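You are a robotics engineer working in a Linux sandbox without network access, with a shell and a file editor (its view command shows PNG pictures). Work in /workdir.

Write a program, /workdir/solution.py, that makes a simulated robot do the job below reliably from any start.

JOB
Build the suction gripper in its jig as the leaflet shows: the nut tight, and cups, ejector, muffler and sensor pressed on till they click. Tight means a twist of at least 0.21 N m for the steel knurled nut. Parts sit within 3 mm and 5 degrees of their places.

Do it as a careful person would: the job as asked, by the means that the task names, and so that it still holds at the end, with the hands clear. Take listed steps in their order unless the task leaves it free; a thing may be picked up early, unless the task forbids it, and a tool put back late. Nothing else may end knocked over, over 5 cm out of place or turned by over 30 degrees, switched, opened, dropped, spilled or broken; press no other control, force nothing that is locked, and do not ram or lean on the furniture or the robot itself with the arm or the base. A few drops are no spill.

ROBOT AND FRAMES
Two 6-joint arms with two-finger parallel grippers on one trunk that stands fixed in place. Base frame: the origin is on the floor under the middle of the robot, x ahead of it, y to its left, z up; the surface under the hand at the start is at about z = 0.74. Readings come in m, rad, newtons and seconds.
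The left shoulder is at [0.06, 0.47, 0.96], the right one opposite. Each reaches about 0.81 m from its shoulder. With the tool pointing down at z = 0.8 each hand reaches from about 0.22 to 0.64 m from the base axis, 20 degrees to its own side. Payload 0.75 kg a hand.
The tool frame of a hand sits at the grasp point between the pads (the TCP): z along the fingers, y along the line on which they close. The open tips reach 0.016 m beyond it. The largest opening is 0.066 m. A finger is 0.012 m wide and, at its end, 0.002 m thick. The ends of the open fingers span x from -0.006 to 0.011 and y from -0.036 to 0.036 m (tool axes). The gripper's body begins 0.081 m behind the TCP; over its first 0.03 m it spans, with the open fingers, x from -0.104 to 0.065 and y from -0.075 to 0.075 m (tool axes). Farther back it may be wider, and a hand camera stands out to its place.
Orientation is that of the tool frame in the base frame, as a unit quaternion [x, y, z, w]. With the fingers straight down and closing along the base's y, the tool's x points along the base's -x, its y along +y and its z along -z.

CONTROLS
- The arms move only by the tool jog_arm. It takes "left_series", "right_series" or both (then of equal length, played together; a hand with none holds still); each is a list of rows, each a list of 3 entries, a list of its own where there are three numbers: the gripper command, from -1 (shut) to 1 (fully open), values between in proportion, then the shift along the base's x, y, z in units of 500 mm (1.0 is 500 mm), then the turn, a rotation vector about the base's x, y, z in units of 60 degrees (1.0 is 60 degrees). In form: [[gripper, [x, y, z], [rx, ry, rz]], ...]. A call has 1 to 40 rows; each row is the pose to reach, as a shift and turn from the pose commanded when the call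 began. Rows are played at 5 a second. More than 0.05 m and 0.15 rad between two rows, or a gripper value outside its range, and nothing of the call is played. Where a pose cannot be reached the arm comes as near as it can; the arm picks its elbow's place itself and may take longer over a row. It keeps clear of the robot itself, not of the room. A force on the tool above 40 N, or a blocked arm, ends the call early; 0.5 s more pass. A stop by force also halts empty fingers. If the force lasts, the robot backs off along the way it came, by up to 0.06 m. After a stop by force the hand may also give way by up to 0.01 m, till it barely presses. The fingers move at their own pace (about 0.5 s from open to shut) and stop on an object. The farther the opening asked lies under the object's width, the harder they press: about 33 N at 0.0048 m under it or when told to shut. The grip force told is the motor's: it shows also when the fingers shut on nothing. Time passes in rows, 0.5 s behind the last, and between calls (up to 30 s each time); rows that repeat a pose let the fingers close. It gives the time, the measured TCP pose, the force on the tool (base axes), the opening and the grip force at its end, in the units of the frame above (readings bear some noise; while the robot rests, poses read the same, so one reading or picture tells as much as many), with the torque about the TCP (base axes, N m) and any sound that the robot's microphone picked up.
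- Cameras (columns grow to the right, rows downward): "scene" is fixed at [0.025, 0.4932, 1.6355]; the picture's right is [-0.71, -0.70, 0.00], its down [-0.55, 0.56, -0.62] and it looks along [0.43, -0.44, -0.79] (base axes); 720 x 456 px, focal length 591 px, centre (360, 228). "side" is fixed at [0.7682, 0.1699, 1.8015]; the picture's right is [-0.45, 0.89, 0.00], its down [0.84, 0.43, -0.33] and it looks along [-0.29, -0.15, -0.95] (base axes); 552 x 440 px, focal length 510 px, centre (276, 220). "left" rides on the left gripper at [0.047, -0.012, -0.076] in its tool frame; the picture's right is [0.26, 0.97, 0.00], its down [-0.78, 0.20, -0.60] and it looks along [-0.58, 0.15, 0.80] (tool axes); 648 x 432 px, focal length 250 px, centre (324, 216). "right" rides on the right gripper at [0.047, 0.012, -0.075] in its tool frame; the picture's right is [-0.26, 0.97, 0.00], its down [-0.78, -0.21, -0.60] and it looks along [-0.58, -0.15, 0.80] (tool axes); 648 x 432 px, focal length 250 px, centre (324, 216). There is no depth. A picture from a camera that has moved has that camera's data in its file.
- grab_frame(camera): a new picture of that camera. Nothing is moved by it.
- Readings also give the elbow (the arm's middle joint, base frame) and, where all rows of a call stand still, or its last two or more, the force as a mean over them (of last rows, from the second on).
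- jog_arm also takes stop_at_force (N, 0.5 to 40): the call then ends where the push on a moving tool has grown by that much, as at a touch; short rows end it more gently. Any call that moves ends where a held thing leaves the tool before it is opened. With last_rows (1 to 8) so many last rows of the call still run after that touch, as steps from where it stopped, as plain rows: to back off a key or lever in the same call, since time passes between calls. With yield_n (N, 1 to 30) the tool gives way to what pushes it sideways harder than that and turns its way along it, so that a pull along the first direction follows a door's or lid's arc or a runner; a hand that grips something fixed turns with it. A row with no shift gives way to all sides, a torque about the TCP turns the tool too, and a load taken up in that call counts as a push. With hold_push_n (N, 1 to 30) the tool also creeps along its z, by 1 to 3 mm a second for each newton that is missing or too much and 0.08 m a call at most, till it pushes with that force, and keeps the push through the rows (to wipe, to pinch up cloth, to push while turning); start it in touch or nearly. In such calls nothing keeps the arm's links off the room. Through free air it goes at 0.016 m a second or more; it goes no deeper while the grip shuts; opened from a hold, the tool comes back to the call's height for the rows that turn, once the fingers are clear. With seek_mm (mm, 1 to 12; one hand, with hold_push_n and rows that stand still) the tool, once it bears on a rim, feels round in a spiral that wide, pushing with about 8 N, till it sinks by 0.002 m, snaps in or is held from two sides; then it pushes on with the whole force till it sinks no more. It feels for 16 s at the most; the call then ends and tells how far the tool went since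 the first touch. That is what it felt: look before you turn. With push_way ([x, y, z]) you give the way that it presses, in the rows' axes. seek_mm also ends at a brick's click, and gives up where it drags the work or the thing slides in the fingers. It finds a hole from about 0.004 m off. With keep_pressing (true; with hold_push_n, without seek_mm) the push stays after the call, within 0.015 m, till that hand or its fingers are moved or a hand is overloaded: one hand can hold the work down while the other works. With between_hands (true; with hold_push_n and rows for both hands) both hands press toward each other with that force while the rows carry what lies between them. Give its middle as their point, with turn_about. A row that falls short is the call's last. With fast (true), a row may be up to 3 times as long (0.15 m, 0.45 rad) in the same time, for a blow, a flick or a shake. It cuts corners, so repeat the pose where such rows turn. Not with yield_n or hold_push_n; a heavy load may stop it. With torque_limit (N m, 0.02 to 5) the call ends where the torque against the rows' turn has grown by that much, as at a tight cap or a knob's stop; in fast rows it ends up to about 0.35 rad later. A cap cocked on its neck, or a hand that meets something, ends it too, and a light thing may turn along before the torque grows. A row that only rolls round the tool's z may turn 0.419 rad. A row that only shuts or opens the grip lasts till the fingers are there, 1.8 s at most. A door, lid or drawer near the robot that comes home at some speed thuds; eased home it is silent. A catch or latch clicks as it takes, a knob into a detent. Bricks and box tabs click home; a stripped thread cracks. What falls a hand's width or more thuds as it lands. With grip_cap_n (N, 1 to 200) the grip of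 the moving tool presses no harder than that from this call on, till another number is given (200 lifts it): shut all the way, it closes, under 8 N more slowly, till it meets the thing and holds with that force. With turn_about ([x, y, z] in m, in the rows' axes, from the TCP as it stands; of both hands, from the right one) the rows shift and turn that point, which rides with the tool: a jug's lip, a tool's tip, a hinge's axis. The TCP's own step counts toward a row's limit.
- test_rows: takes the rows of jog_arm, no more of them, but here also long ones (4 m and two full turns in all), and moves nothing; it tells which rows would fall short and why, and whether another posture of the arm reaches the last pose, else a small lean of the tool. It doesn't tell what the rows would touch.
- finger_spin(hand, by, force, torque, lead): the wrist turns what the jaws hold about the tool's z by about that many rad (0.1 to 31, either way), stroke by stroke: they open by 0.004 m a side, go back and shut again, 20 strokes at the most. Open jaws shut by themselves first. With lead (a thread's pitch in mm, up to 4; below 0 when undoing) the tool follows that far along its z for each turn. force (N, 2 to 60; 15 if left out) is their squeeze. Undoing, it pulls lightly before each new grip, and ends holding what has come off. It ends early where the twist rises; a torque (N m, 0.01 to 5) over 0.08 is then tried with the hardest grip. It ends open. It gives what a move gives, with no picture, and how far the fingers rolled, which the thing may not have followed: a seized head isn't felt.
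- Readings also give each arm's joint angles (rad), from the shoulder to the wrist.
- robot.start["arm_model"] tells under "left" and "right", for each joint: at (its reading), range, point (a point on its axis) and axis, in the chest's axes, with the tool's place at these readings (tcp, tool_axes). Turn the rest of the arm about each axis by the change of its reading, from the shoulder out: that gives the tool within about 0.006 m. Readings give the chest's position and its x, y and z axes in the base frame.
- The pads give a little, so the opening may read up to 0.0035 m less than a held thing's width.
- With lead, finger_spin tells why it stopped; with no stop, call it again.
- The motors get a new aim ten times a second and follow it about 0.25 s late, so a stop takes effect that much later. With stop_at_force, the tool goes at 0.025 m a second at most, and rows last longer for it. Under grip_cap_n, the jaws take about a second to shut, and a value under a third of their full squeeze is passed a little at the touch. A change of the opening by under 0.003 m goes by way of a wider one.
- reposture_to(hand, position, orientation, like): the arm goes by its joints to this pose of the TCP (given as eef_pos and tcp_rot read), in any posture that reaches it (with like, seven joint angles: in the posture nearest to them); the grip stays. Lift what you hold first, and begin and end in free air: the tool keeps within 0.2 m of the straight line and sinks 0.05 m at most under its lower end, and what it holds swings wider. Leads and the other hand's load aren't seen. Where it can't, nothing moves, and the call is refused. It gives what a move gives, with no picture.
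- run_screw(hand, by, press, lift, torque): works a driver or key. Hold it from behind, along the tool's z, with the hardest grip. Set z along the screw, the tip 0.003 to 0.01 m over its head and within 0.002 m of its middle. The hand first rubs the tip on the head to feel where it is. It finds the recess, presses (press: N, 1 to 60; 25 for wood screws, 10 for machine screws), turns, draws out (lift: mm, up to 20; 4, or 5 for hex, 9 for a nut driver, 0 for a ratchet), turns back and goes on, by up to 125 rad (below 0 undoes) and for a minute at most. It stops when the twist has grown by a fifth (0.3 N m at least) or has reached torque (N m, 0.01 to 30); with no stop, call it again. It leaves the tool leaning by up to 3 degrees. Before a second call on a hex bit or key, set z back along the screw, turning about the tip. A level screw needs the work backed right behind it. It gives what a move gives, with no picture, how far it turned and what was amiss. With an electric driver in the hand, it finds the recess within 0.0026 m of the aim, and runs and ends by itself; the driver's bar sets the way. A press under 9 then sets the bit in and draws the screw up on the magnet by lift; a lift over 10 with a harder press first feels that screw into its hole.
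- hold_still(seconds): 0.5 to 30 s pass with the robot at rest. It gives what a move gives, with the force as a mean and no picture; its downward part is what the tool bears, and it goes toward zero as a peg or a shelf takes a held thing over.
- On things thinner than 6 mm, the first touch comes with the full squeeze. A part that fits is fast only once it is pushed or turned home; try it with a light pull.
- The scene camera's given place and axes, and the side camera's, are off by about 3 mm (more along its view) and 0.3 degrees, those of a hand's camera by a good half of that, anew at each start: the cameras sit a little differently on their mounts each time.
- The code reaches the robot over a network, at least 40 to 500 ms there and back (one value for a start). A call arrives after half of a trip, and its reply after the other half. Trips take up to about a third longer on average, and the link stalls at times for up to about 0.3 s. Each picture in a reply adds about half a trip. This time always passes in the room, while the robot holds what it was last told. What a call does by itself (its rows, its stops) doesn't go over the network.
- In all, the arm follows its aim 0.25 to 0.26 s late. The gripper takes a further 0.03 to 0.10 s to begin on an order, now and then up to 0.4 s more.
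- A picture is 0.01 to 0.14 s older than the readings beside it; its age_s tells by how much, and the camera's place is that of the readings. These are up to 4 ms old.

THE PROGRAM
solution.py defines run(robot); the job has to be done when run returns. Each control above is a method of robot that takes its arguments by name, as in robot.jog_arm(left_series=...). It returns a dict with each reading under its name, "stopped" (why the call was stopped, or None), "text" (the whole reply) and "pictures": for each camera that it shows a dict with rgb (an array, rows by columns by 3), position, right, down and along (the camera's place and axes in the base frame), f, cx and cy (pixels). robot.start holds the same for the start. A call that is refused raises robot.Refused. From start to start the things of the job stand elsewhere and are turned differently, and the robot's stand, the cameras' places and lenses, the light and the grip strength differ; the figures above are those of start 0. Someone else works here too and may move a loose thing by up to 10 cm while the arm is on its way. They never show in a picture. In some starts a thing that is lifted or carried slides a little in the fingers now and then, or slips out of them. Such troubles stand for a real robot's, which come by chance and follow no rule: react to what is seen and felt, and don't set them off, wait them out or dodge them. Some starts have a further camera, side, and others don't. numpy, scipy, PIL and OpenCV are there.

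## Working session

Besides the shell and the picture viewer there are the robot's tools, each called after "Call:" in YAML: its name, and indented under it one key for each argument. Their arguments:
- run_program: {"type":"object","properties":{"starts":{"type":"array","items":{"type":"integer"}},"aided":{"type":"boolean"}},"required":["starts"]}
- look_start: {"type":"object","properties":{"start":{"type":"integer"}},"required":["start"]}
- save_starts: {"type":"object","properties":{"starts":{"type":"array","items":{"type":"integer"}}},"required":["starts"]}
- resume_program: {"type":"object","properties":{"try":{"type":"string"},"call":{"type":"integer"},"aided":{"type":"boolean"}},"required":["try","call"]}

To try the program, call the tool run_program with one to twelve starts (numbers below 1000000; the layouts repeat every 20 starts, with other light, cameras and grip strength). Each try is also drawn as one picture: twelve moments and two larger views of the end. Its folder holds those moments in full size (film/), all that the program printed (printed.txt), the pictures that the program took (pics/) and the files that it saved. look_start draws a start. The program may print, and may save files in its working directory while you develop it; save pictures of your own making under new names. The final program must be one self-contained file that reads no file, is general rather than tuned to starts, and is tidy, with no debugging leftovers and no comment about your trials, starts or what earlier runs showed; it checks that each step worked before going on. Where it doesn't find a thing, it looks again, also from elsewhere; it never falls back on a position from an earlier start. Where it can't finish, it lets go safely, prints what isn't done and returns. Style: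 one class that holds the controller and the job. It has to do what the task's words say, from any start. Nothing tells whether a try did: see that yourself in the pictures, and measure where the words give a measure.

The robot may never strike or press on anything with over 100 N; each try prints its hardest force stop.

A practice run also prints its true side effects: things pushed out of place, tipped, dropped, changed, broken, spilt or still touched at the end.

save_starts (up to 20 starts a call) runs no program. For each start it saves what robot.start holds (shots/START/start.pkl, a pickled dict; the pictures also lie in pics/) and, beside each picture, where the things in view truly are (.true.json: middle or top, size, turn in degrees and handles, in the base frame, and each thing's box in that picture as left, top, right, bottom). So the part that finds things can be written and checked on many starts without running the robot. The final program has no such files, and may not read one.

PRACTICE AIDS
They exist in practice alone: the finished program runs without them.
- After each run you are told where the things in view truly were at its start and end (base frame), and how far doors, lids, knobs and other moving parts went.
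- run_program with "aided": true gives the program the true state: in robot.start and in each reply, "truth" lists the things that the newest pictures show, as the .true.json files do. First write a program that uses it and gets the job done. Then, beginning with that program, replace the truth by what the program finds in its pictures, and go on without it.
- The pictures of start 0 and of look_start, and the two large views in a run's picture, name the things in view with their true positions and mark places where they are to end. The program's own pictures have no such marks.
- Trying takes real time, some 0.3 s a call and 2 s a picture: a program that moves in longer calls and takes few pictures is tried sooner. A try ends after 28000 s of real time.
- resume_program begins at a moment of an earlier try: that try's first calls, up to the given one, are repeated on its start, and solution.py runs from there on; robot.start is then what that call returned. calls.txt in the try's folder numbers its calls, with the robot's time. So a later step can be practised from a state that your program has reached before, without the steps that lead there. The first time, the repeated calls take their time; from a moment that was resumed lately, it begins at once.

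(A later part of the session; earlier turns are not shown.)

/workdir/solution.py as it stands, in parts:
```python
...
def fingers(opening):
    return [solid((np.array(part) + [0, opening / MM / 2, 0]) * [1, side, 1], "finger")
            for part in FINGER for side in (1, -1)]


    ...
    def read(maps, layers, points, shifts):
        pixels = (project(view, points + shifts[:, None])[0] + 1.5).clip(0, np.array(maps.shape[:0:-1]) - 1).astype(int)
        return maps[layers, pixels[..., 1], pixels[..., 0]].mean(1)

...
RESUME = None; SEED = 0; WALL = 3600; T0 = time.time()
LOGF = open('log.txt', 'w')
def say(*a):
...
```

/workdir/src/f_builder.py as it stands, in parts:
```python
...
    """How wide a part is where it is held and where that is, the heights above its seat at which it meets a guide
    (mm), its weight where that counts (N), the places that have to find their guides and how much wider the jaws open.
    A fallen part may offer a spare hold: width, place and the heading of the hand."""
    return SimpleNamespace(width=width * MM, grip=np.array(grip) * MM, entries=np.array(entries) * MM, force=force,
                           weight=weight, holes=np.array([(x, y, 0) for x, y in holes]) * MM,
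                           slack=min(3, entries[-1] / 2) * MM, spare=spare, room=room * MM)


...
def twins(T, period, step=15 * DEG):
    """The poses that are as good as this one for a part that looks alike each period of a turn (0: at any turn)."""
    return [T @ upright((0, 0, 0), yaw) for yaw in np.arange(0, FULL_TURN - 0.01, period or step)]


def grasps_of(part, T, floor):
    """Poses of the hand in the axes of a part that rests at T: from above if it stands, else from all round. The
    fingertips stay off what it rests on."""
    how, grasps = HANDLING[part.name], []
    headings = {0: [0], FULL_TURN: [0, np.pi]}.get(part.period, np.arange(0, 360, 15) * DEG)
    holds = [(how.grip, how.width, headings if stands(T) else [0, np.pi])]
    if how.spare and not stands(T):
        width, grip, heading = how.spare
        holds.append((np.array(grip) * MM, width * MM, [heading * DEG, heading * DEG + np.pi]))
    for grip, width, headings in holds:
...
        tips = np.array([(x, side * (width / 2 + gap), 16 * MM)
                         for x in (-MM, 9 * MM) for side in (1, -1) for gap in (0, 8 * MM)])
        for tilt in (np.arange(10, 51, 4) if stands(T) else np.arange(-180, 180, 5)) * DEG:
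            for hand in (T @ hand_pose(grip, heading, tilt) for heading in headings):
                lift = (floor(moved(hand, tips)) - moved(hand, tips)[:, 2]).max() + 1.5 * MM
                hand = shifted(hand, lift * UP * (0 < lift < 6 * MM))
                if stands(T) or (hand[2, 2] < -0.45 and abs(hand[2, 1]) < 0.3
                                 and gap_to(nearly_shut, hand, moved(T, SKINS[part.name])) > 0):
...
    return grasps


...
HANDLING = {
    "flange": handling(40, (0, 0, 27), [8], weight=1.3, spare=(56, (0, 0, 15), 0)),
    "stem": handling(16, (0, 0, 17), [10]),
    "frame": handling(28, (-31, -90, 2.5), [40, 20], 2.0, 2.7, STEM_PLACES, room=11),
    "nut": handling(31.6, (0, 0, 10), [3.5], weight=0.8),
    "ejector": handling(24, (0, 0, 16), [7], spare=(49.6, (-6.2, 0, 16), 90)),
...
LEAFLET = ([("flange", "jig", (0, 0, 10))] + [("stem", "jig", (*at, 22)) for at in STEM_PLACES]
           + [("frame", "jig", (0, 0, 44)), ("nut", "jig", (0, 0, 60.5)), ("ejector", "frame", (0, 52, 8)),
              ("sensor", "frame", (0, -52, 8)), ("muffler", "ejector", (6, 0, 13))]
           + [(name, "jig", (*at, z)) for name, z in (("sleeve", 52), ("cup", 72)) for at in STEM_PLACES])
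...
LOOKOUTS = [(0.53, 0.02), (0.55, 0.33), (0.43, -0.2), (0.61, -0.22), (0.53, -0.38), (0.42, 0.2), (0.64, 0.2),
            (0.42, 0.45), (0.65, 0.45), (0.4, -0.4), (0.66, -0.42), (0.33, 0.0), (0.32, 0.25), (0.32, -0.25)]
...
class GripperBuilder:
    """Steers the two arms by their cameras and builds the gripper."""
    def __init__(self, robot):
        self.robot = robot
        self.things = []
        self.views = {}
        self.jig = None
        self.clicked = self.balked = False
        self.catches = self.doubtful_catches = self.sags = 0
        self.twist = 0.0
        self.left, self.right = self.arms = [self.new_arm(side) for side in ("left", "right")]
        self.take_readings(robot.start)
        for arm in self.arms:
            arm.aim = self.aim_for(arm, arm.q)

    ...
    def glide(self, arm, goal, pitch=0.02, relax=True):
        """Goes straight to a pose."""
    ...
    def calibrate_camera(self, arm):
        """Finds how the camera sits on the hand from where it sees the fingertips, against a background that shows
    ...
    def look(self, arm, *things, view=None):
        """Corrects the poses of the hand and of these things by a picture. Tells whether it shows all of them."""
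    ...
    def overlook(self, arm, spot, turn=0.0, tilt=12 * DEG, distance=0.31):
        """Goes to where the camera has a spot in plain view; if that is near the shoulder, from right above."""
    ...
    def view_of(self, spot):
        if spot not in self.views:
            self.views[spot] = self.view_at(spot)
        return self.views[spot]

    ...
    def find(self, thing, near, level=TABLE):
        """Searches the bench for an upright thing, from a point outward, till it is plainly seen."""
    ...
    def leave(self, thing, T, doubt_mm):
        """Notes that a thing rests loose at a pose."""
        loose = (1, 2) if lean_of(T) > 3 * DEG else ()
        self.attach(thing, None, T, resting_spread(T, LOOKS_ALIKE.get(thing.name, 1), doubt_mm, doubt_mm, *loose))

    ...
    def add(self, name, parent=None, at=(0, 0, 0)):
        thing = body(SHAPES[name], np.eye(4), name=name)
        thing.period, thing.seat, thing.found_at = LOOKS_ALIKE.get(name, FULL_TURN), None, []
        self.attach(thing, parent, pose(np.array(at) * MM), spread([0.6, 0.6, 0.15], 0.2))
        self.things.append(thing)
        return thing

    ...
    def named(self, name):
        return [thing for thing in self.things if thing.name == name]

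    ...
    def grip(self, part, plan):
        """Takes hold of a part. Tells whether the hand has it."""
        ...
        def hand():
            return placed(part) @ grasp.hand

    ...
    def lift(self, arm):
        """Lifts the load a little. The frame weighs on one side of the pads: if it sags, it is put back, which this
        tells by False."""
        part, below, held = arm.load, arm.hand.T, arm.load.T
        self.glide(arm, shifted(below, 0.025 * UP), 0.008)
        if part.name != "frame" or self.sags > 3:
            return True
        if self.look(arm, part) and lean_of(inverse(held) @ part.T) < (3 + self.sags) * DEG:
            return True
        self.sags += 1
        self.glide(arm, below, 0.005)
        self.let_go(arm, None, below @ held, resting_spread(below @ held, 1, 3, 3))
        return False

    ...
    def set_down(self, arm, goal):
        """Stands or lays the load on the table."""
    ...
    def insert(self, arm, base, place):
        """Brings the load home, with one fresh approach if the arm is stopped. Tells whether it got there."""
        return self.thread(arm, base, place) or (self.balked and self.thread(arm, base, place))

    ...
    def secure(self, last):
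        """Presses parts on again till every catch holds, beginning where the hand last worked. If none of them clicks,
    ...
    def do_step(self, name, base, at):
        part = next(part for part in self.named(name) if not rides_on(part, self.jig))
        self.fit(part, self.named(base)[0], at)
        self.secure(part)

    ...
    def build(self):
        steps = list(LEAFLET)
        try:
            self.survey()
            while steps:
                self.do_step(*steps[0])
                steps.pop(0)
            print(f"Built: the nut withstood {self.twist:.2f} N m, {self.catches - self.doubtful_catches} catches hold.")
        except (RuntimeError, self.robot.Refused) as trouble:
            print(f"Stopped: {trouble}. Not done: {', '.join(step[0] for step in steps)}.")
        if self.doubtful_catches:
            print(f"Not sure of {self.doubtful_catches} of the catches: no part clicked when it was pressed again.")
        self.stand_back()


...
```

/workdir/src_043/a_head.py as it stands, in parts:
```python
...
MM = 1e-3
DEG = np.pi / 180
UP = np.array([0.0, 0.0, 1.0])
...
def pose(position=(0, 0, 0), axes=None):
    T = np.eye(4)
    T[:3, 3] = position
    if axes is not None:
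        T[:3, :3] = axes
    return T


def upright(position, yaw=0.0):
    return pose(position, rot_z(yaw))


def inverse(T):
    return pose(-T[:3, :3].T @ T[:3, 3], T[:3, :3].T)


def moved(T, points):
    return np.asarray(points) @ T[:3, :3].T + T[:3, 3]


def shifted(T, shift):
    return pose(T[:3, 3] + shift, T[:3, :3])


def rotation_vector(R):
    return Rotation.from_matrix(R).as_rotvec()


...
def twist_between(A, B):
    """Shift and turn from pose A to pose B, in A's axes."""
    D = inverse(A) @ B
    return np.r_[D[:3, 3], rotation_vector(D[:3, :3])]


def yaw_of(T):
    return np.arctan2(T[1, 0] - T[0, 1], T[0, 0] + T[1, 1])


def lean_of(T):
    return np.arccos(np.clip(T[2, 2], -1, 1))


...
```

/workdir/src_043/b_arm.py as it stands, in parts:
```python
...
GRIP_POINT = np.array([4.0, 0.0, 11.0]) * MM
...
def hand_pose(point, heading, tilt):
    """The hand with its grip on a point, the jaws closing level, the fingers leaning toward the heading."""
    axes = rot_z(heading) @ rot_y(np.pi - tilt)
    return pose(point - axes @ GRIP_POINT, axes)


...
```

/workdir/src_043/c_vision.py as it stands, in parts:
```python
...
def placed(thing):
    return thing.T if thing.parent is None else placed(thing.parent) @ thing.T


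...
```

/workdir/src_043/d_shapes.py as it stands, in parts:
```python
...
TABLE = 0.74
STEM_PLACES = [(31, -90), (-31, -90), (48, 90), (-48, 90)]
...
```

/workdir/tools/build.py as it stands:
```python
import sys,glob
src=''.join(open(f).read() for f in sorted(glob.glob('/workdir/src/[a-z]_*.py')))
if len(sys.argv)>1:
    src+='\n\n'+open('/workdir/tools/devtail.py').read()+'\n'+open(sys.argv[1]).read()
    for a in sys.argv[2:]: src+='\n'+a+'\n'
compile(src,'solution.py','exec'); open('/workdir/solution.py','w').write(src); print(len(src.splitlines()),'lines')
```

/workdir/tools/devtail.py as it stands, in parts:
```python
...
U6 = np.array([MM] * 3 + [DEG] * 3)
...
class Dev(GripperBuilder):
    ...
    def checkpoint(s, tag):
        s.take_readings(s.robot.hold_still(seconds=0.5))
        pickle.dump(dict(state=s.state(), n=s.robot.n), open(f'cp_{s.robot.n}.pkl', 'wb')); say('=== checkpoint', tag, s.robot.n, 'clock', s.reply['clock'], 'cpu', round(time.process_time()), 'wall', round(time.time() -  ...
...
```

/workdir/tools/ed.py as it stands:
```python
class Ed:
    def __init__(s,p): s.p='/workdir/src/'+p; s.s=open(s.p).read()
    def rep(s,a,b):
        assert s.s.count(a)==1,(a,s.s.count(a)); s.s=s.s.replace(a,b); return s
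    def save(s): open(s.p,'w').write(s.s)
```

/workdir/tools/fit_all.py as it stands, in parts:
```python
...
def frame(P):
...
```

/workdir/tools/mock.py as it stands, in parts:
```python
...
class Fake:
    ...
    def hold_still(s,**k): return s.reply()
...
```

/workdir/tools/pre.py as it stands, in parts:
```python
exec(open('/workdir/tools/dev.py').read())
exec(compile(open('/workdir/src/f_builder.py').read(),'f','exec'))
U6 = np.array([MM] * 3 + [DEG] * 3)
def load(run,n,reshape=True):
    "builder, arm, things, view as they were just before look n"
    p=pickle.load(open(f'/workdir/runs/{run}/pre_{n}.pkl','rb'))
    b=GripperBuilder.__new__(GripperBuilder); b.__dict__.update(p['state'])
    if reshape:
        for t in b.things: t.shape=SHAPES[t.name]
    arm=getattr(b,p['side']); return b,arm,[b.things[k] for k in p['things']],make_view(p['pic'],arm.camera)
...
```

Call:
resume_program:
  try: "042_start133"
  call: 219
  aided: true

```text
start 133: the program ran to its end; ended at 823 s after 192 calls; force stops 0; side effects: none; picture: runs/046_start133/film.png
truly, at the start (base frame, m): round tool flange middle [0.352, -0.017, 0.767], turned -84.0 degrees; orange gripper frame middle [0.632, -0.178, 0.761], turned -77.0 degrees; steel cup stem middle [0.572, 0.434, 0.779], turned -60.0 degrees; red spring sleeve middle [0.52, 0.404, 0.758], turned -60.0 degrees; steel cup stem middle [0.599, 0.386, 0.779], turned -60.0 degrees; red spring sleeve middle [0.547, 0.356, 0.758], turned -60.0 degrees; steel cup stem middle [0.627, 0.339, 0.779], turned -60.0 degrees; red spring sleeve middle [0.575, 0.309, 0.758], turned -60.0 degrees; steel cup stem middle [0.654, 0.291, 0.779], turned -60.0 degrees; red spring sleeve middle [0.602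, 0.261, 0.758], turned -60.0 degrees; blue suction cup middle [0.468, 0.374, 0.764], turned -60.0 degrees; blue suction cup middle [0.495, 0.326, 0.764], turned -60.0 degrees; blue suction cup middle [0.523, 0.279, 0.764], turned -60.0 degrees; blue suction cup middle [0.55, 0.231, 0.764], turned -60.0 degrees; steel knurled nut middle [0.51, -0.206, 0.747], turned -92.0 degrees; black vacuum ejector middle [0.36, -0.192, 0.752], turned -99.0 degrees
truly, at the end (base frame, m): round tool flange middle [0.535, 0.03, 0.777], turned -91.0 degrees; orange gripper frame middle [0.641, -0.18, 0.761], turned -80.0 degrees; steel cup stem middle [0.487, 0.12, 0.793], turned -105.0 degrees; red spring sleeve middle [0.519, 0.404, 0.758], turned -60.0 degrees; red spring sleeve middle [0.547, 0.356, 0.758], turned -60.0 degrees; steel cup stem middle [0.504, -0.06, 0.793], turned -120.0 degrees; red spring sleeve middle [0.574, 0.309, 0.758], turned -60.0 degrees; steel cup stem middle [0.566, -0.06, 0.793], turned -134.0 degrees; red spring sleeve middle [0.602, 0.261, 0.758], turned -60.0 degrees; blue suction cup middle [0.467, 0.374, 0.764], turned -60.0 degrees; blue suction cup middle [0.495, 0.326, 0.764], turned -60.0 degrees; blue suction cup middle [0.522, 0.279, 0.764], turned -60.0 degrees; blue suction cup middle [0.55, 0.231, 0.764], turned -60.0 degrees; steel knurled nut middle [0.51, -0.206, 0.747], turned -92.0 degrees; black vacuum ejector middle [0.36, -0.192, 0.752], turned -99.0 degrees; yellow vacuum sensor middle [0.422, -0.275, 0.752], turned -96.0 degrees
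(-31, -90, 2.5) at [-31.9 -89.8   1.9] open 27.8 [([-1.7, 2.5], 3), ([-1.9, 2.8], 2)]
(-31, -90, 2.5) at [-32.3 -89.8   3.1] open 27.8 [([-1.2, 1.6], 2), ([-1.4, 2.0], 2)]
(-31, -90, 0) at [-31.3 -89.8   0.8] open 27.8 [([-0.8, 1.1], 1), ([-0.9, 1.4], 1)]
(-35, -90, 2.5) at [-35.5 -89.9   1. ] open 27.5 [([-1.4, 2.3], 3), ([-1.6, 2.6], 3)]
(-38, -90, 2.5) at [-39.1 -89.8   3. ] open 28.1 [([-1.0, 1.7], 2), ([-1.3, 2.1], 2)]
(-38, -90, 0) at [-37.6 -89.8   1. ] open 27.6 [([-1.3, 2.2], 3), ([-1.5, 2.6], 2)]
(-39, -90, 6) at [-39.5 -89.8   6.7] put back [(0, [0.754, 0.769])] ('seen', 0.69, array([-0.5, -0.2, -5. , -1.7,  3.2,  0.1]))
(-31, -90, 2.5) at [-32.6 -89.8   1.4] open 27.7 [([-0.3, -0.1], 1), ([-0.4, -0.1], 1)]
calls 411
```

```bash
cd /workdir; cat > exp17.py <<'EOF'
class Fresh:
    def __init__(s, robot):
        s.r=robot; s.Refused=robot.Refused; r=robot.hold_still(seconds=0.5)
        s.start=dict(r,pictures={k:robot.grab_frame(camera=k)['pictures'][k] for k in ('left','right')})
    def __getattr__(s,n): return getattr(s.r,n)
_run=run
def run(robot): _run(Fresh(robot))
def job(b):
    for arm in b.arms: b.calibrate_camera(arm)
    b.view_of(LOOKOUTS[0]); jig=b.add('jig'); b.find(jig,LOOKOUTS[0]); b.jig,b.views=jig,{}
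    jig.T=upright(np.r_[jig.T[:2,3],TABLE],yaw_of(jig.T))
    b.add('flange',jig,(0,0,10))
    for at in STEM_PLACES: b.add('stem',jig,(*at,22))
    for turn,tilt,distance in ((0,12,0.3),(35,25,0.22)):
        b.overlook(b.right,jig.T[:3,3],turn*DEG,tilt*DEG,distance); b.look(b.right)
    b.view_of(LOOKOUTS[3]); frame=b.add('frame'); b.find(frame,LOOKOUTS[3],TABLE+0.014); b.leave(b.add('stand'),shifted(frame.T,-0.014*UP),2); b.views={}
    b.checkpoint('ready')
    seat=placed(b.jig)@pose(np.array([0,0,44])*MM); frame.seat=seat
    def tilt():
        return [(t['tilt'], t['foot_top_z']) for t in b.robot.truth if 'frame' in t['name']]
    for g in VARIANTS:
        HANDLING['frame'].grip=np.array(g)*MM; b.sags=0
        plan=b.plan(frame,placed(frame),[seat])
        if not np.isfinite(plan.cost): print(g,'no plan'); continue
        arm=plan.arm; home=placed(frame)
        if not b.grip(frame,plan): print(g,'no grip'); continue
        at=(moved(inverse(frame.T),GRIP_POINT)*1e3).round(1),(rotation_vector(frame.T[:3,:3].T@hand_pose(np.zeros(3),0,22*DEG)[:3,:3].T)/DEG).round(1); out=[]; T0=frame.T; op=arm.opening
        def note(look=True):
            if look: b.look(arm,frame)
            out.append(((twist_between(T0,frame.T)/U6)[3:5].round(1).tolist(),tilt()[0][0]))
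        n=b.robot.n
        if not b.lift(arm): print(g,'at',at,'put back',n,b.last,flush=True); continue
        note(False)
        b.glide(arm,shifted(arm.hand.T,0.08*UP),0.04); b.glide(arm,shifted(arm.hand.T,-0.08*UP),0.04); note()
        print(g,'at',at,'open',round(op*1e3,1),out,flush=True)
        b.set_down(arm,home)
VARIANTS=[(-31,-90,2),(-31,-90,2),(-31,-90,0),(-35,-90,2),(-38,-90,1),(-31,-90,6),(-35,-90,6),(-35,-90,8)]
EOF
python3 tools/build.py exp17.py "KEEP=False"
```

```text
2269 lines
```

Call:
resume_program:
  try: "043_start228"
  call: 231
  aided: true

```text
start 228: the program ran to its end; ended at 1032 s after 175 calls; force stops 0; side effects: none; picture: runs/047_start228/film.png
truly, at the start (base frame, m): round tool flange middle [0.465, -0.146, 0.767], turned -97.0 degrees; orange gripper frame middle [0.631, -0.243, 0.761], turned -97.0 degrees; steel cup stem middle [0.469, 0.423, 0.779], turned -63.0 degrees; red spring sleeve middle [0.415, 0.395, 0.758], turned -63.0 degrees; steel cup stem middle [0.494, 0.374, 0.779], turned -63.0 degrees; red spring sleeve middle [0.441, 0.346, 0.758], turned -63.0 degrees; steel cup stem middle [0.519, 0.325, 0.779], turned -63.0 degrees; red spring sleeve middle [0.466, 0.298, 0.758], turned -63.0 degrees; steel cup stem middle [0.545, 0.276, 0.779], turned -63.0 degrees; red spring sleeve middle [0.491, 0.249, 0.758], turned -63.0 degrees; blue suction cup middle [0.362, 0.368, 0.764], turned -63.0 degrees; blue suction cup middle [0.387, 0.319, 0.764], turned -63.0 degrees; blue suction cup middle [0.413, 0.27, 0.764], turned -63.0 degrees; blue suction cup middle [0.438, 0.221, 0.764], turned -63.0 degrees; steel knurled nut middle [0.366, -0.171, 0.747], turned -57.0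 degrees; black vacuum ejector middle [0.426, -0.275, 0.752], turned -76.0 degrees
truly, at the end (base frame, m): round tool flange middle [0.535, 0.03, 0.777], turned 180.0 degrees; orange gripper frame middle [0.649, -0.23, 0.761], turned -96.0 degrees; steel cup stem middle [0.487, 0.12, 0.793], turned -105.0 degrees; red spring sleeve middle [0.415, 0.395, 0.758], turned -62.0 degrees; steel cup stem middle [0.583, 0.12, 0.793], turned -87.0 degrees; red spring sleeve middle [0.44, 0.347, 0.758], turned -62.0 degrees; steel cup stem middle [0.504, -0.06, 0.793], turned -120.0 degrees; red spring sleeve middle [0.466, 0.298, 0.758], turned -62.0 degrees; steel cup stem middle [0.566, -0.06, 0.793], turned -120.0 degrees; red spring sleeve middle [0.491, 0.249, 0.758], turned -62.0 degrees; blue suction cup middle [0.361, 0.368, 0.764], turned -62.0 degrees; blue suction cup middle [0.387, 0.319, 0.764], turned -62.0 degrees; blue suction cup middle [0.412, 0.27, 0.764], turned -62.0 degrees; blue suction cup middle [0.438, 0.221, 0.764], turned -62.0 degrees; steel knurled nut middle [0.366, -0.171, 0.747], turned -57.0 degrees; black vacuum ejector middle [0.426, -0.275, 0.752], turned -76.0 degrees
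(-31, -90, 2) at (array([-31.9, -89.8,   3.3]), array([-0.2, -0. , -0.4])) put back 32 ('seen', 0.75, array([-0.4, -0.2, -4.1, -1.7,  2.5,  0.1]))
(-31, -90, 2) at (array([-32. , -89.8,   3.3]), array([ 0.1,  0.1, -0.5])) open 27.7 [([-1.5, 2.0], 2), ([-1.6, 2.3], 2)]
(-31, -90, 0) at (array([-33.1, -89.8,   1.6]), array([-0.2,  0.3, -0.5])) open 27.8 [([-1.5, 1.9], 2), ([-1.8, 2.5], 2)]
(-35, -90, 2) at (array([-36.2, -89.8,   2.3]), array([-0.1,  0.4, -0.1])) put back 101 ('seen', 0.34, array([-1.4, -0.3, -7.9, -0.7, 11.7, -0.4]))
(-38, -90, 1) at (array([-40.5, -89.7,   1.3]), array([-0.1, -0.3, -0.8])) put back 118 ('NOT SEEN', 0.13, array([0., 0., 0., 0., 0., 0.]))
(-31, -90, 6) at (array([-32.4, -89.8,   8.5]), array([-0.1,  0. , -0.3])) put back 136 ('seen', 0.73, array([-0.1, -0.3, -4. , -1.7,  2.5, -0.1]))
(-35, -90, 6) at (array([-34.7, -89.8,   9.5]), array([-0.1, -0.2, -0.2])) put back 151 ('NOT SEEN', 0.14, array([0., 0., 0., 0., 0., 0.]))
(-35, -90, 8) at (array([-34.7, -89.8,   8.5]), array([-0.5,  0. , -0.2])) put back 166 ('NOT SEEN', 0.15, array([0., 0., 0., 0., 0., 0.]))
calls 172
```

```bash
cd /workdir; cat > /tmp/e2.py <<'EOF'
import sys; sys.path.insert(0,'tools')
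from ed import Ed
e=Ed('f_builder.py')
e.rep("(-31, -90, 2.5)","(-29.5, -90, 2)")
e.rep("self.doubtful_catches = self.sags = 0","self.doubtful_catches = 0")
e.rep('''        """Lifts the load a little. The frame weighs on one side of the pads: if it sags, it is put back, which this
        tells by False."""''','''        """Lifts the load a little and tells whether the grip bears it. The frame can only be held off its middle, so
        it may swing down between the pads: then it is put back."""''')
e.rep('''        if part.name != "frame" or self.sags > 3:
            return True
        if self.look(arm, part) and lean_of(inverse(held) @ part.T) < (3 + self.sags) * DEG:
            return True
        self.sags += 1
''','''        if part.name != "frame" or (self.look(arm, part) and lean_of(inverse(held) @ part.T) < 5 * DEG):
            return True
        print("Gripping again: the frame sags.")
''')
e.rep('''            print(f"Built: the nut withstood {self.twist:.2f} N m, {self.catches - self.doubtful_catches} catches hold.")
''','''            holding = self.catches - self.doubtful_catches
            print(f"Built: the nut withstood {self.twist:.2f} N m and {holding} catches hold.")
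''')
e.save()
EOF
python3 /tmp/e2.py
cat > exp18.py <<'EOF'
def job(b):
    b.do_step(*LEAFLET[5]); print('done',b.last)
EOF
python3 tools/build.py exp18.py "RESUME='/workdir/runs/042_start133/cp_219.pkl'" "KEEP=False"
```

```text
2235 lines
```

Call:
resume_program:
  try: "042_start133"
  call: 219
  aided: true

```text
start 133: the program ran to its end; ended at 558 s after 26 calls; force stops 0; side effects: none; picture: runs/048_start133/film.png
truly, at the start (base frame, m): round tool flange middle [0.352, -0.017, 0.767], turned -84.0 degrees; orange gripper frame middle [0.632, -0.178, 0.761], turned -77.0 degrees; steel cup stem middle [0.572, 0.434, 0.779], turned -60.0 degrees; red spring sleeve middle [0.52, 0.404, 0.758], turned -60.0 degrees; steel cup stem middle [0.599, 0.386, 0.779], turned -60.0 degrees; red spring sleeve middle [0.547, 0.356, 0.758], turned -60.0 degrees; steel cup stem middle [0.627, 0.339, 0.779], turned -60.0 degrees; red spring sleeve middle [0.575, 0.309, 0.758], turned -60.0 degrees; steel cup stem middle [0.654, 0.291, 0.779], turned -60.0 degrees; red spring sleeve middle [0.602, 0.261, 0.758], turned -60.0 degrees; blue suction cup middle [0.468, 0.374, 0.764], turned -60.0 degrees; blue suction cup middle [0.495, 0.326, 0.764], turned -60.0 degrees; blue suction cup middle [0.523, 0.279, 0.764], turned -60.0 degrees; blue suction cup middle [0.55, 0.231, 0.764], turned -60.0 degrees; steel knurled nut middle [0.51, -0.206, 0.747], turned -92.0 degrees; black vacuum ejector middle [0.36, -0.192, 0.752], turned -99.0 degrees
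truly, at the end (base frame, m): round tool flange middle [0.535, 0.03, 0.777], turned -91.0 degrees; orange gripper frame middle [0.534, 0.029, 0.791], turned -90.0 degrees; steel cup stem middle [0.487, 0.12, 0.793], turned -106.0 degrees; red spring sleeve middle [0.519, 0.404, 0.758], turned -60.0 degrees; steel cup stem middle [0.583, 0.12, 0.793], turned -90.0 degrees; red spring sleeve middle [0.547, 0.356, 0.758], turned -60.0 degrees; steel cup stem middle [0.503, -0.06, 0.793], turned -120.0 degrees; red spring sleeve middle [0.574, 0.309, 0.758], turned -60.0 degrees; steel cup stem middle [0.565, -0.06, 0.793], turned -135.0 degrees; red spring sleeve middle [0.602, 0.261, 0.758], turned -60.0 degrees; blue suction cup middle [0.467, 0.374, 0.764], turned -60.0 degrees; blue suction cup middle [0.495, 0.326, 0.764], turned -60.0 degrees; blue suction cup middle [0.522, 0.279, 0.764], turned -60.0 degrees; blue suction cup middle [0.55, 0.231, 0.764], turned -60.0 degrees; steel knurled nut middle [0.51, -0.206, 0.747], turned -92.0 degrees; black vacuum ejector middle [0.36, -0.192, 0.752], turned -99.0 degrees
done ('seen', 0.76, array([-0.8, -0.5, -0.5, -0.1,  0.3, -0. ]))
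calls 245
```

```bash
cd /workdir; cut -c1-200 runs/048_start133/log.txt; python3 tools/build.py; awk 'length>120' solution.py | wc -l; python3 -m pyflakes solution.py 2>&1 | head
```

```text
route right frame 2.5 final tilt [25.97 26.  ] heading [12.27 -1.06] to [541.82  12.07 784.  ] cpu 0.3
220 travel left tcp [363.4  432.98 950.87] q [-0.08 -0.19  2.16 -0.01  1.11 -0.07] miss [-0.6   0.4  -0.13] t 511.2
221 travel right tcp [ 608.27 -296.65  842.67] q [ 0.37  0.63  1.45 -0.13  0.58  0.19] miss [ 0.22 -1.17  1.98] t 515.4
222 look right  hand [ 0.03  0.09 -0.18  0.05 -0.05 -0.01] sup 0.86
       frame ok [0.78] v0.7 moved [ 0.4  -0.43 -0.    0.02  0.06  0.13] at [ 635.89 -197.77  753.95] true [ 635.74 -196.7   761.  ] yaw 13.0 tilt 0 d [-0.16  1.07 -0.45]
223 glide right by [ 12.65   3.45 -53.1 ] miss [-0.4   0.07  2.77] qerr [-0. -7.  3.  4.  3.  2.] F [-3.2, -1.3, 1.0]
224 look right  hand [-0.08  0.03 -0.25  0.04  0.06 -0.02] sup 0.79
       frame ok [0.67] v0.4 moved [ 0.36 -0.04 -0.01  0.05 -0.03  0.02] at [ 636.25 -197.73  753.94] true [ 635.74 -196.7   761.  ] yaw 13.0 tilt 0 d [-0.51  1.04 -0.44]
225 glide right by [  5.62   1.09 -23.6 ] miss [-0.79  0.47  0.56] qerr [ 2. -3.  4. -3. -1.  8.] F [-7.3, -3.0, -0.9]
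226 look right  hand [ 0.02  0.02 -0.1   0.03  0.11 -0.01] sup 0.85
       frame ok [0.74] v0.2 moved [ 0.8  -0.25 -0.    0.05 -0.11  0.1 ] at [ 637.08 -197.8   753.93] true [ 636.74 -196.72  761.  ] yaw 14.0 tilt 0 d [-0.33  1.1  -0.43]
227 nudge [-2.06  0.23  0.79] -> [-0.11  0.71 -0.15] want [  0.   4.  -0. -10. -13.   3.] got [  1.   4.  -1.  -8. -12.  -0.]
228 jaws 0.0 -> 27.8 force 20.3
229 look right  hand [ 0.25 -0.17 -0.16 -0.01  0.04 -0.  ] sup 0.85
       frame ok [0.75] v0.2 moved [ 0.28  0.2  -0.01 -0.02 -0.05  0.55] at [ 637.3  -197.54  753.93] true [ 637.76 -195.73  761.  ] yaw 14.0 tilt 0 d [ 0.46  1.82 -0.43]
230 glide right by [ 0.  0. 25.] miss [ 1.76 -0.09 -1.87] qerr [  0.   6.  -2.  -9. -10.  12.] F [7.1, 1.5, -4.8]
231 look right  hand [ 0.    0.01  0.02 -0.   -0.    0.  ] sup 0.80
       frame ok [0.72] v0.2 moved [ 0.37 -0.14 -1.16 -0.54  0.31 -0.15] at [ 639.83 -197.88  775.45] true [ 639.74 -196.77  783.  ] yaw 14.0 tilt 1 d [-0.05  1.05  0.05]
232 glide right by [ 0.  0. 75.] miss [ 0.06  0.7  -0.19] qerr [ 0. -0.  2.  3. -5. -2.] F [-1.0, 0.3, -11.4]
233 travel right tcp [497.93 -75.29 875.14] q [ 0.89  0.74  1.13 -0.43  0.97  1.05] miss [-0.13  1.68 -0.84] t 536.0
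234 look right anch hand [-0.58 -0.56  1.11 -0.16 -0.02  0.02] sup 0.82
       frame ok [0.7] v0.2 moved [ 0.11 -0.02 -0.44 -0.15  0.14  0.01] at [533.06  13.38 860.78] true [532.21  15.03 869.  ] yaw 0.0 tilt 1 d [-0.91  1.68  0.72]
235 glide right by [  7.55  -2.02 -31.77] miss [0.96 0.44 1.98] qerr [-2. -2. -3.  6. -0. -5.] F [1.3, 1.7, -2.5]
236 look right anch hand [ 0.09  0.02 -0.05  0.03 -0.05 -0.01] sup 0.83
       frame ok [0.69] v0.2 moved [-0.05 -0.02 -0.04 -0.01  0.07  0.01] at [541.49  11.8  830.99] true [541.18  12.88 839.  ] yaw 0.0 tilt 0 d [-0.33  1.13  0.51]
237 bear frame 1.2  [-0.3 -0.3 47. ] -> [-1.5 -0.4 34.2  0.   0.6  0.1] F [-6.0, -8.0, 0.1] 
238 bear frame 2.0  [-1.5 -0.4 34.2] -> [-2.9 -0.3 20.   0.2  0.8  0.3] F [-3.1, -2.5, 3.5] 
239 bear frame 2.0  [-2.9 -0.3 20. ] -> [ 0.4 -1.   3.7  0.   1.   0.2] F [-6.7, -6.8, 1.0] 
240 bear frame 2.0  [ 0.4 -1.   3.7] -> [-0.2 -0.5 -0.7  0.3  1.   0.3] F [-7.4, -9.2, 3.0] 
241 look right anch hand [-0.41  0.24 -0.26  0.28  0.12 -0.07] sup 0.79
       frame ok [0.7] v0.2 moved [ 0.34 -0.09  0.8   0.11 -0.81 -0.26] at [541.96  11.56 783.49] true [541.16  11.88 792.  ] yaw 0.0 tilt 0 d [-0.84  0.33  1.01]
note insert frame right True tries 1 end [ 0.2 -0.5 -0.5] lean 0.3 call 241
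243 jaws 37.0 -> 36.8 force 0.1
244 glide right by [-11.01   0.17  48.77] miss [-1.99 -1.37 -2.99] qerr [ 0.  1.  7.  4.  1. -2.] F [7.3, 10.3, -1.4]
245 look right anch hand [ 0.33  0.2  -0.05  0.03  0.09  0.  ] sup 0.83
       frame ok [0.76] v0.5 moved [-0.76 -0.53 -0.45 -0.08  0.29 -0.04] at [541.05  11.55 783.55] true [541.16  11.88 791.  ] yaw 0.0 tilt 0 d [ 0.08  0.33 -0.05]
note release frame True ('seen', 0.76, array([-0.8, -0.5, -0.5, -0.1,  0.3, -0. ]))
end 245 cpu 9
2079 lines
1
python3.13: No module named pyflakes
```

```bash
cd /workdir; awk 'length>120 {print FILENAME": "$0}' src/*.py; python3 - <<'EOF'
import sys; sys.path.insert(0,'tools')
from ed import Ed
e=Ed('f_builder.py')
e.rep('''    """How wide a part is where it is held and where that is, the heights above its seat at which it meets a guide
    (mm), its weight where that counts (N), the places that have to find their guides and how much wider the jaws open.
    A fallen part may offer a spare hold: width, place and the heading of the hand."""''','''    """How wide a part is where it is held and where that is, the heights above its seat at which it meets a guide
    (mm), its weight where that counts (N), the places that have to find their guides and how much wider the jaws
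    open. A fallen part may offer a spare hold: width, place and the heading of the hand."""''')
s=e.s
if max(map(len,s.splitlines()))>120:
    old='''                    grasps.append(SimpleNamespace(hand=inverse(T) @ hand, width=width, clear=width + how.room, jaws=jaws))'''
    if old in s:
        e.rep(old,'''                    grasps.append(SimpleNamespace(hand=inverse(T) @ hand, width=width, clear=clear, jaws=jaws))''')
        e.rep('''        jaws, nearly_shut = fingers(width + how.room), fingers(width + 0.004)''','''        clear = width + how.room
        jaws, nearly_shut = fingers(clear), fingers(width + 0.004)''')
e.save()
EOF
python3 tools/build.py; awk 'length>120' solution.py | wc -l; diff src_043/solution_final.txt solution.py; python3 tools/build.py exp18.py >/dev/null; python3 - <<'EOF'
src=open('solution.py').read().split('def job(b)')[0].replace("open('log.txt', 'w')","open('/dev/null','w')")
exec(src)
st=pickle.load(open('runs/042_start133/cp_219.pkl','rb')); b=GripperBuilder.__new__(GripperBuilder); b.__dict__.update(st['state'])
for n,at in (('frame',44),('nut',60)):
    p=b.named(n)[0]; pl=b.plan(p,placed(p),twins(placed(b.jig)@pose(np.array([0,0,at])*MM),p.period)); print(n,pl.cost,pl.grasp.clear)
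EOF
python3 tools/build.py; mkdir -p src_049; cp src/*.py src_049/; cp solution.py src_049/solution_final.txt; tail -5 solution.py
```

```text
src/f_builder.py:                     grasps.append(SimpleNamespace(hand=inverse(T) @ hand, width=width, clear=width + how.room, jaws=jaws))
2080 lines
0
922c922
< def handling(width, grip, entries, force=4.0, weight=0.0, holes=((0, 0),), spare=None):
---
> def handling(width, grip, entries, force=4.0, weight=0.0, holes=((0, 0),), spare=None, room=14):
924,925c924,925
<     (mm), its weight where that counts (N) and the places that have to find their guides. A fallen part may offer a
<     spare hold: width, place and the heading of the hand."""
---
>     (mm), its weight where that counts (N), the places that have to find their guides and how much wider the jaws
>     open. A fallen part may offer a spare hold: width, place and the heading of the hand."""
928c928
<                            slack=min(3, entries[-1] / 2) * MM, spare=spare)
---
>                            slack=min(3, entries[-1] / 2) * MM, spare=spare, room=room * MM)
966c966,967
<         jaws, nearly_shut = fingers(width + 0.014), fingers(width + 0.004)
---
>         clear = width + how.room
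>         jaws, nearly_shut = fingers(clear), fingers(width + 0.004)
975c976
<                     grasps.append(SimpleNamespace(hand=inverse(T) @ hand, width=width, jaws=jaws))
---
>                     grasps.append(SimpleNamespace(hand=inverse(T) @ hand, width=width, clear=clear, jaws=jaws))
987c988
<     "frame": handling(28, (-35, -90, 6), [40, 20], 2.0, 2.7, STEM_PLACES),
---
>     "frame": handling(28, (-29.5, -90, 2), [40, 20], 2.0, 2.7, STEM_PLACES, room=11),
1026c1027
<         self.catches = 0
---
>         self.catches = self.doubtful_catches = 0
1270c1271,1272
<         cloud, best = self.obstacles(part), SimpleNamespace(cost=np.inf)
---
>         support = self.named("stand") if part.name == "frame" else []
>         cloud, best = self.obstacles(part, *support), SimpleNamespace(cost=np.inf)
1671c1673
<         arm.jaws = min(FULL_OPENING, grasp.width + 0.014)
---
>         arm.jaws = min(FULL_OPENING, grasp.clear)
1681c1683
<             self.set_jaws(arm, grasp.width + 0.014)
---
>             self.set_jaws(arm, grasp.clear)
1691a1694,1705
>     def lift(self, arm):
>         """Lifts the load a little and tells whether the grip bears it. The frame can only be held off its middle, so
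>         it may swing down between the pads: then it is put back."""
>         part, below, held = arm.load, arm.hand.T, arm.load.T
>         self.glide(arm, shifted(below, 0.025 * UP), 0.008)
>         if part.name != "frame" or (self.look(arm, part) and lean_of(inverse(held) @ part.T) < 5 * DEG):
>             return True
>         print("Gripping again: the frame sags.")
>         self.glide(arm, below, 0.005)
>         self.let_go(arm, None, below @ held, resting_spread(below @ held, 1, 3, 3))
>         return False
> 
1695c1709
<         self.set_jaws(arm, arm.grasp.width + 0.012)
---
>         self.set_jaws(arm, arm.grasp.clear - 2 * MM)
1877c1891,1892
<         self.glide(arm, shifted(arm.hand.T, 0.025 * UP), 0.008)
---
>         if not self.lift(arm):
>             return None, None
1940c1955
<     def press_again(self, part):
---
>     def press_again(self, part, hardest):
1947c1962
<                 self.press(plan.arm, 8)
---
>                 self.press(plan.arm, hardest)
1953c1968,1969
<         """Presses parts on again till every catch holds, beginning where the hand last worked."""
---
>         """Presses parts on again till every catch holds, beginning where the hand last worked. If none of them clicks,
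>         a snap may have gone unheard: that is noted, and the work goes on."""
1960c1976
<         for part in suspects * 2:
---
>         for harder, part in itertools.product((False, True), suspects):
1962c1978
<                 if not (self.open_catches() and self.press_again(part)):
---
>                 if not (self.open_catches() and self.press_again(part, 14 if harder and part.name == "cup" else 8)):
1964,1965c1980,1981
<         if self.open_catches():
<             raise RuntimeError("a part has sprung off its catch and will not click again")
---
>         self.doubtful_catches += self.open_catches()
>         self.catches += self.open_catches()
2054c2070,2071
<             print(f"Built: the nut withstood {self.twist:.2f} N m and {self.catches} catches hold.")
---
>             holding = self.catches - self.doubtful_catches
>             print(f"Built: the nut withstood {self.twist:.2f} N m and {holding} catches hold.")
2056a2074,2075
>         if self.doubtful_catches:
>             print(f"Not sure of {self.doubtful_catches} of the catches: no part clicked when it was pressed again.")
frame 2.4727375374497527 0.039
nut 6.322760539620229 0.0456
2080 lines
        self.stand_back()


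def run(robot):
    GripperBuilder(robot).build()
```

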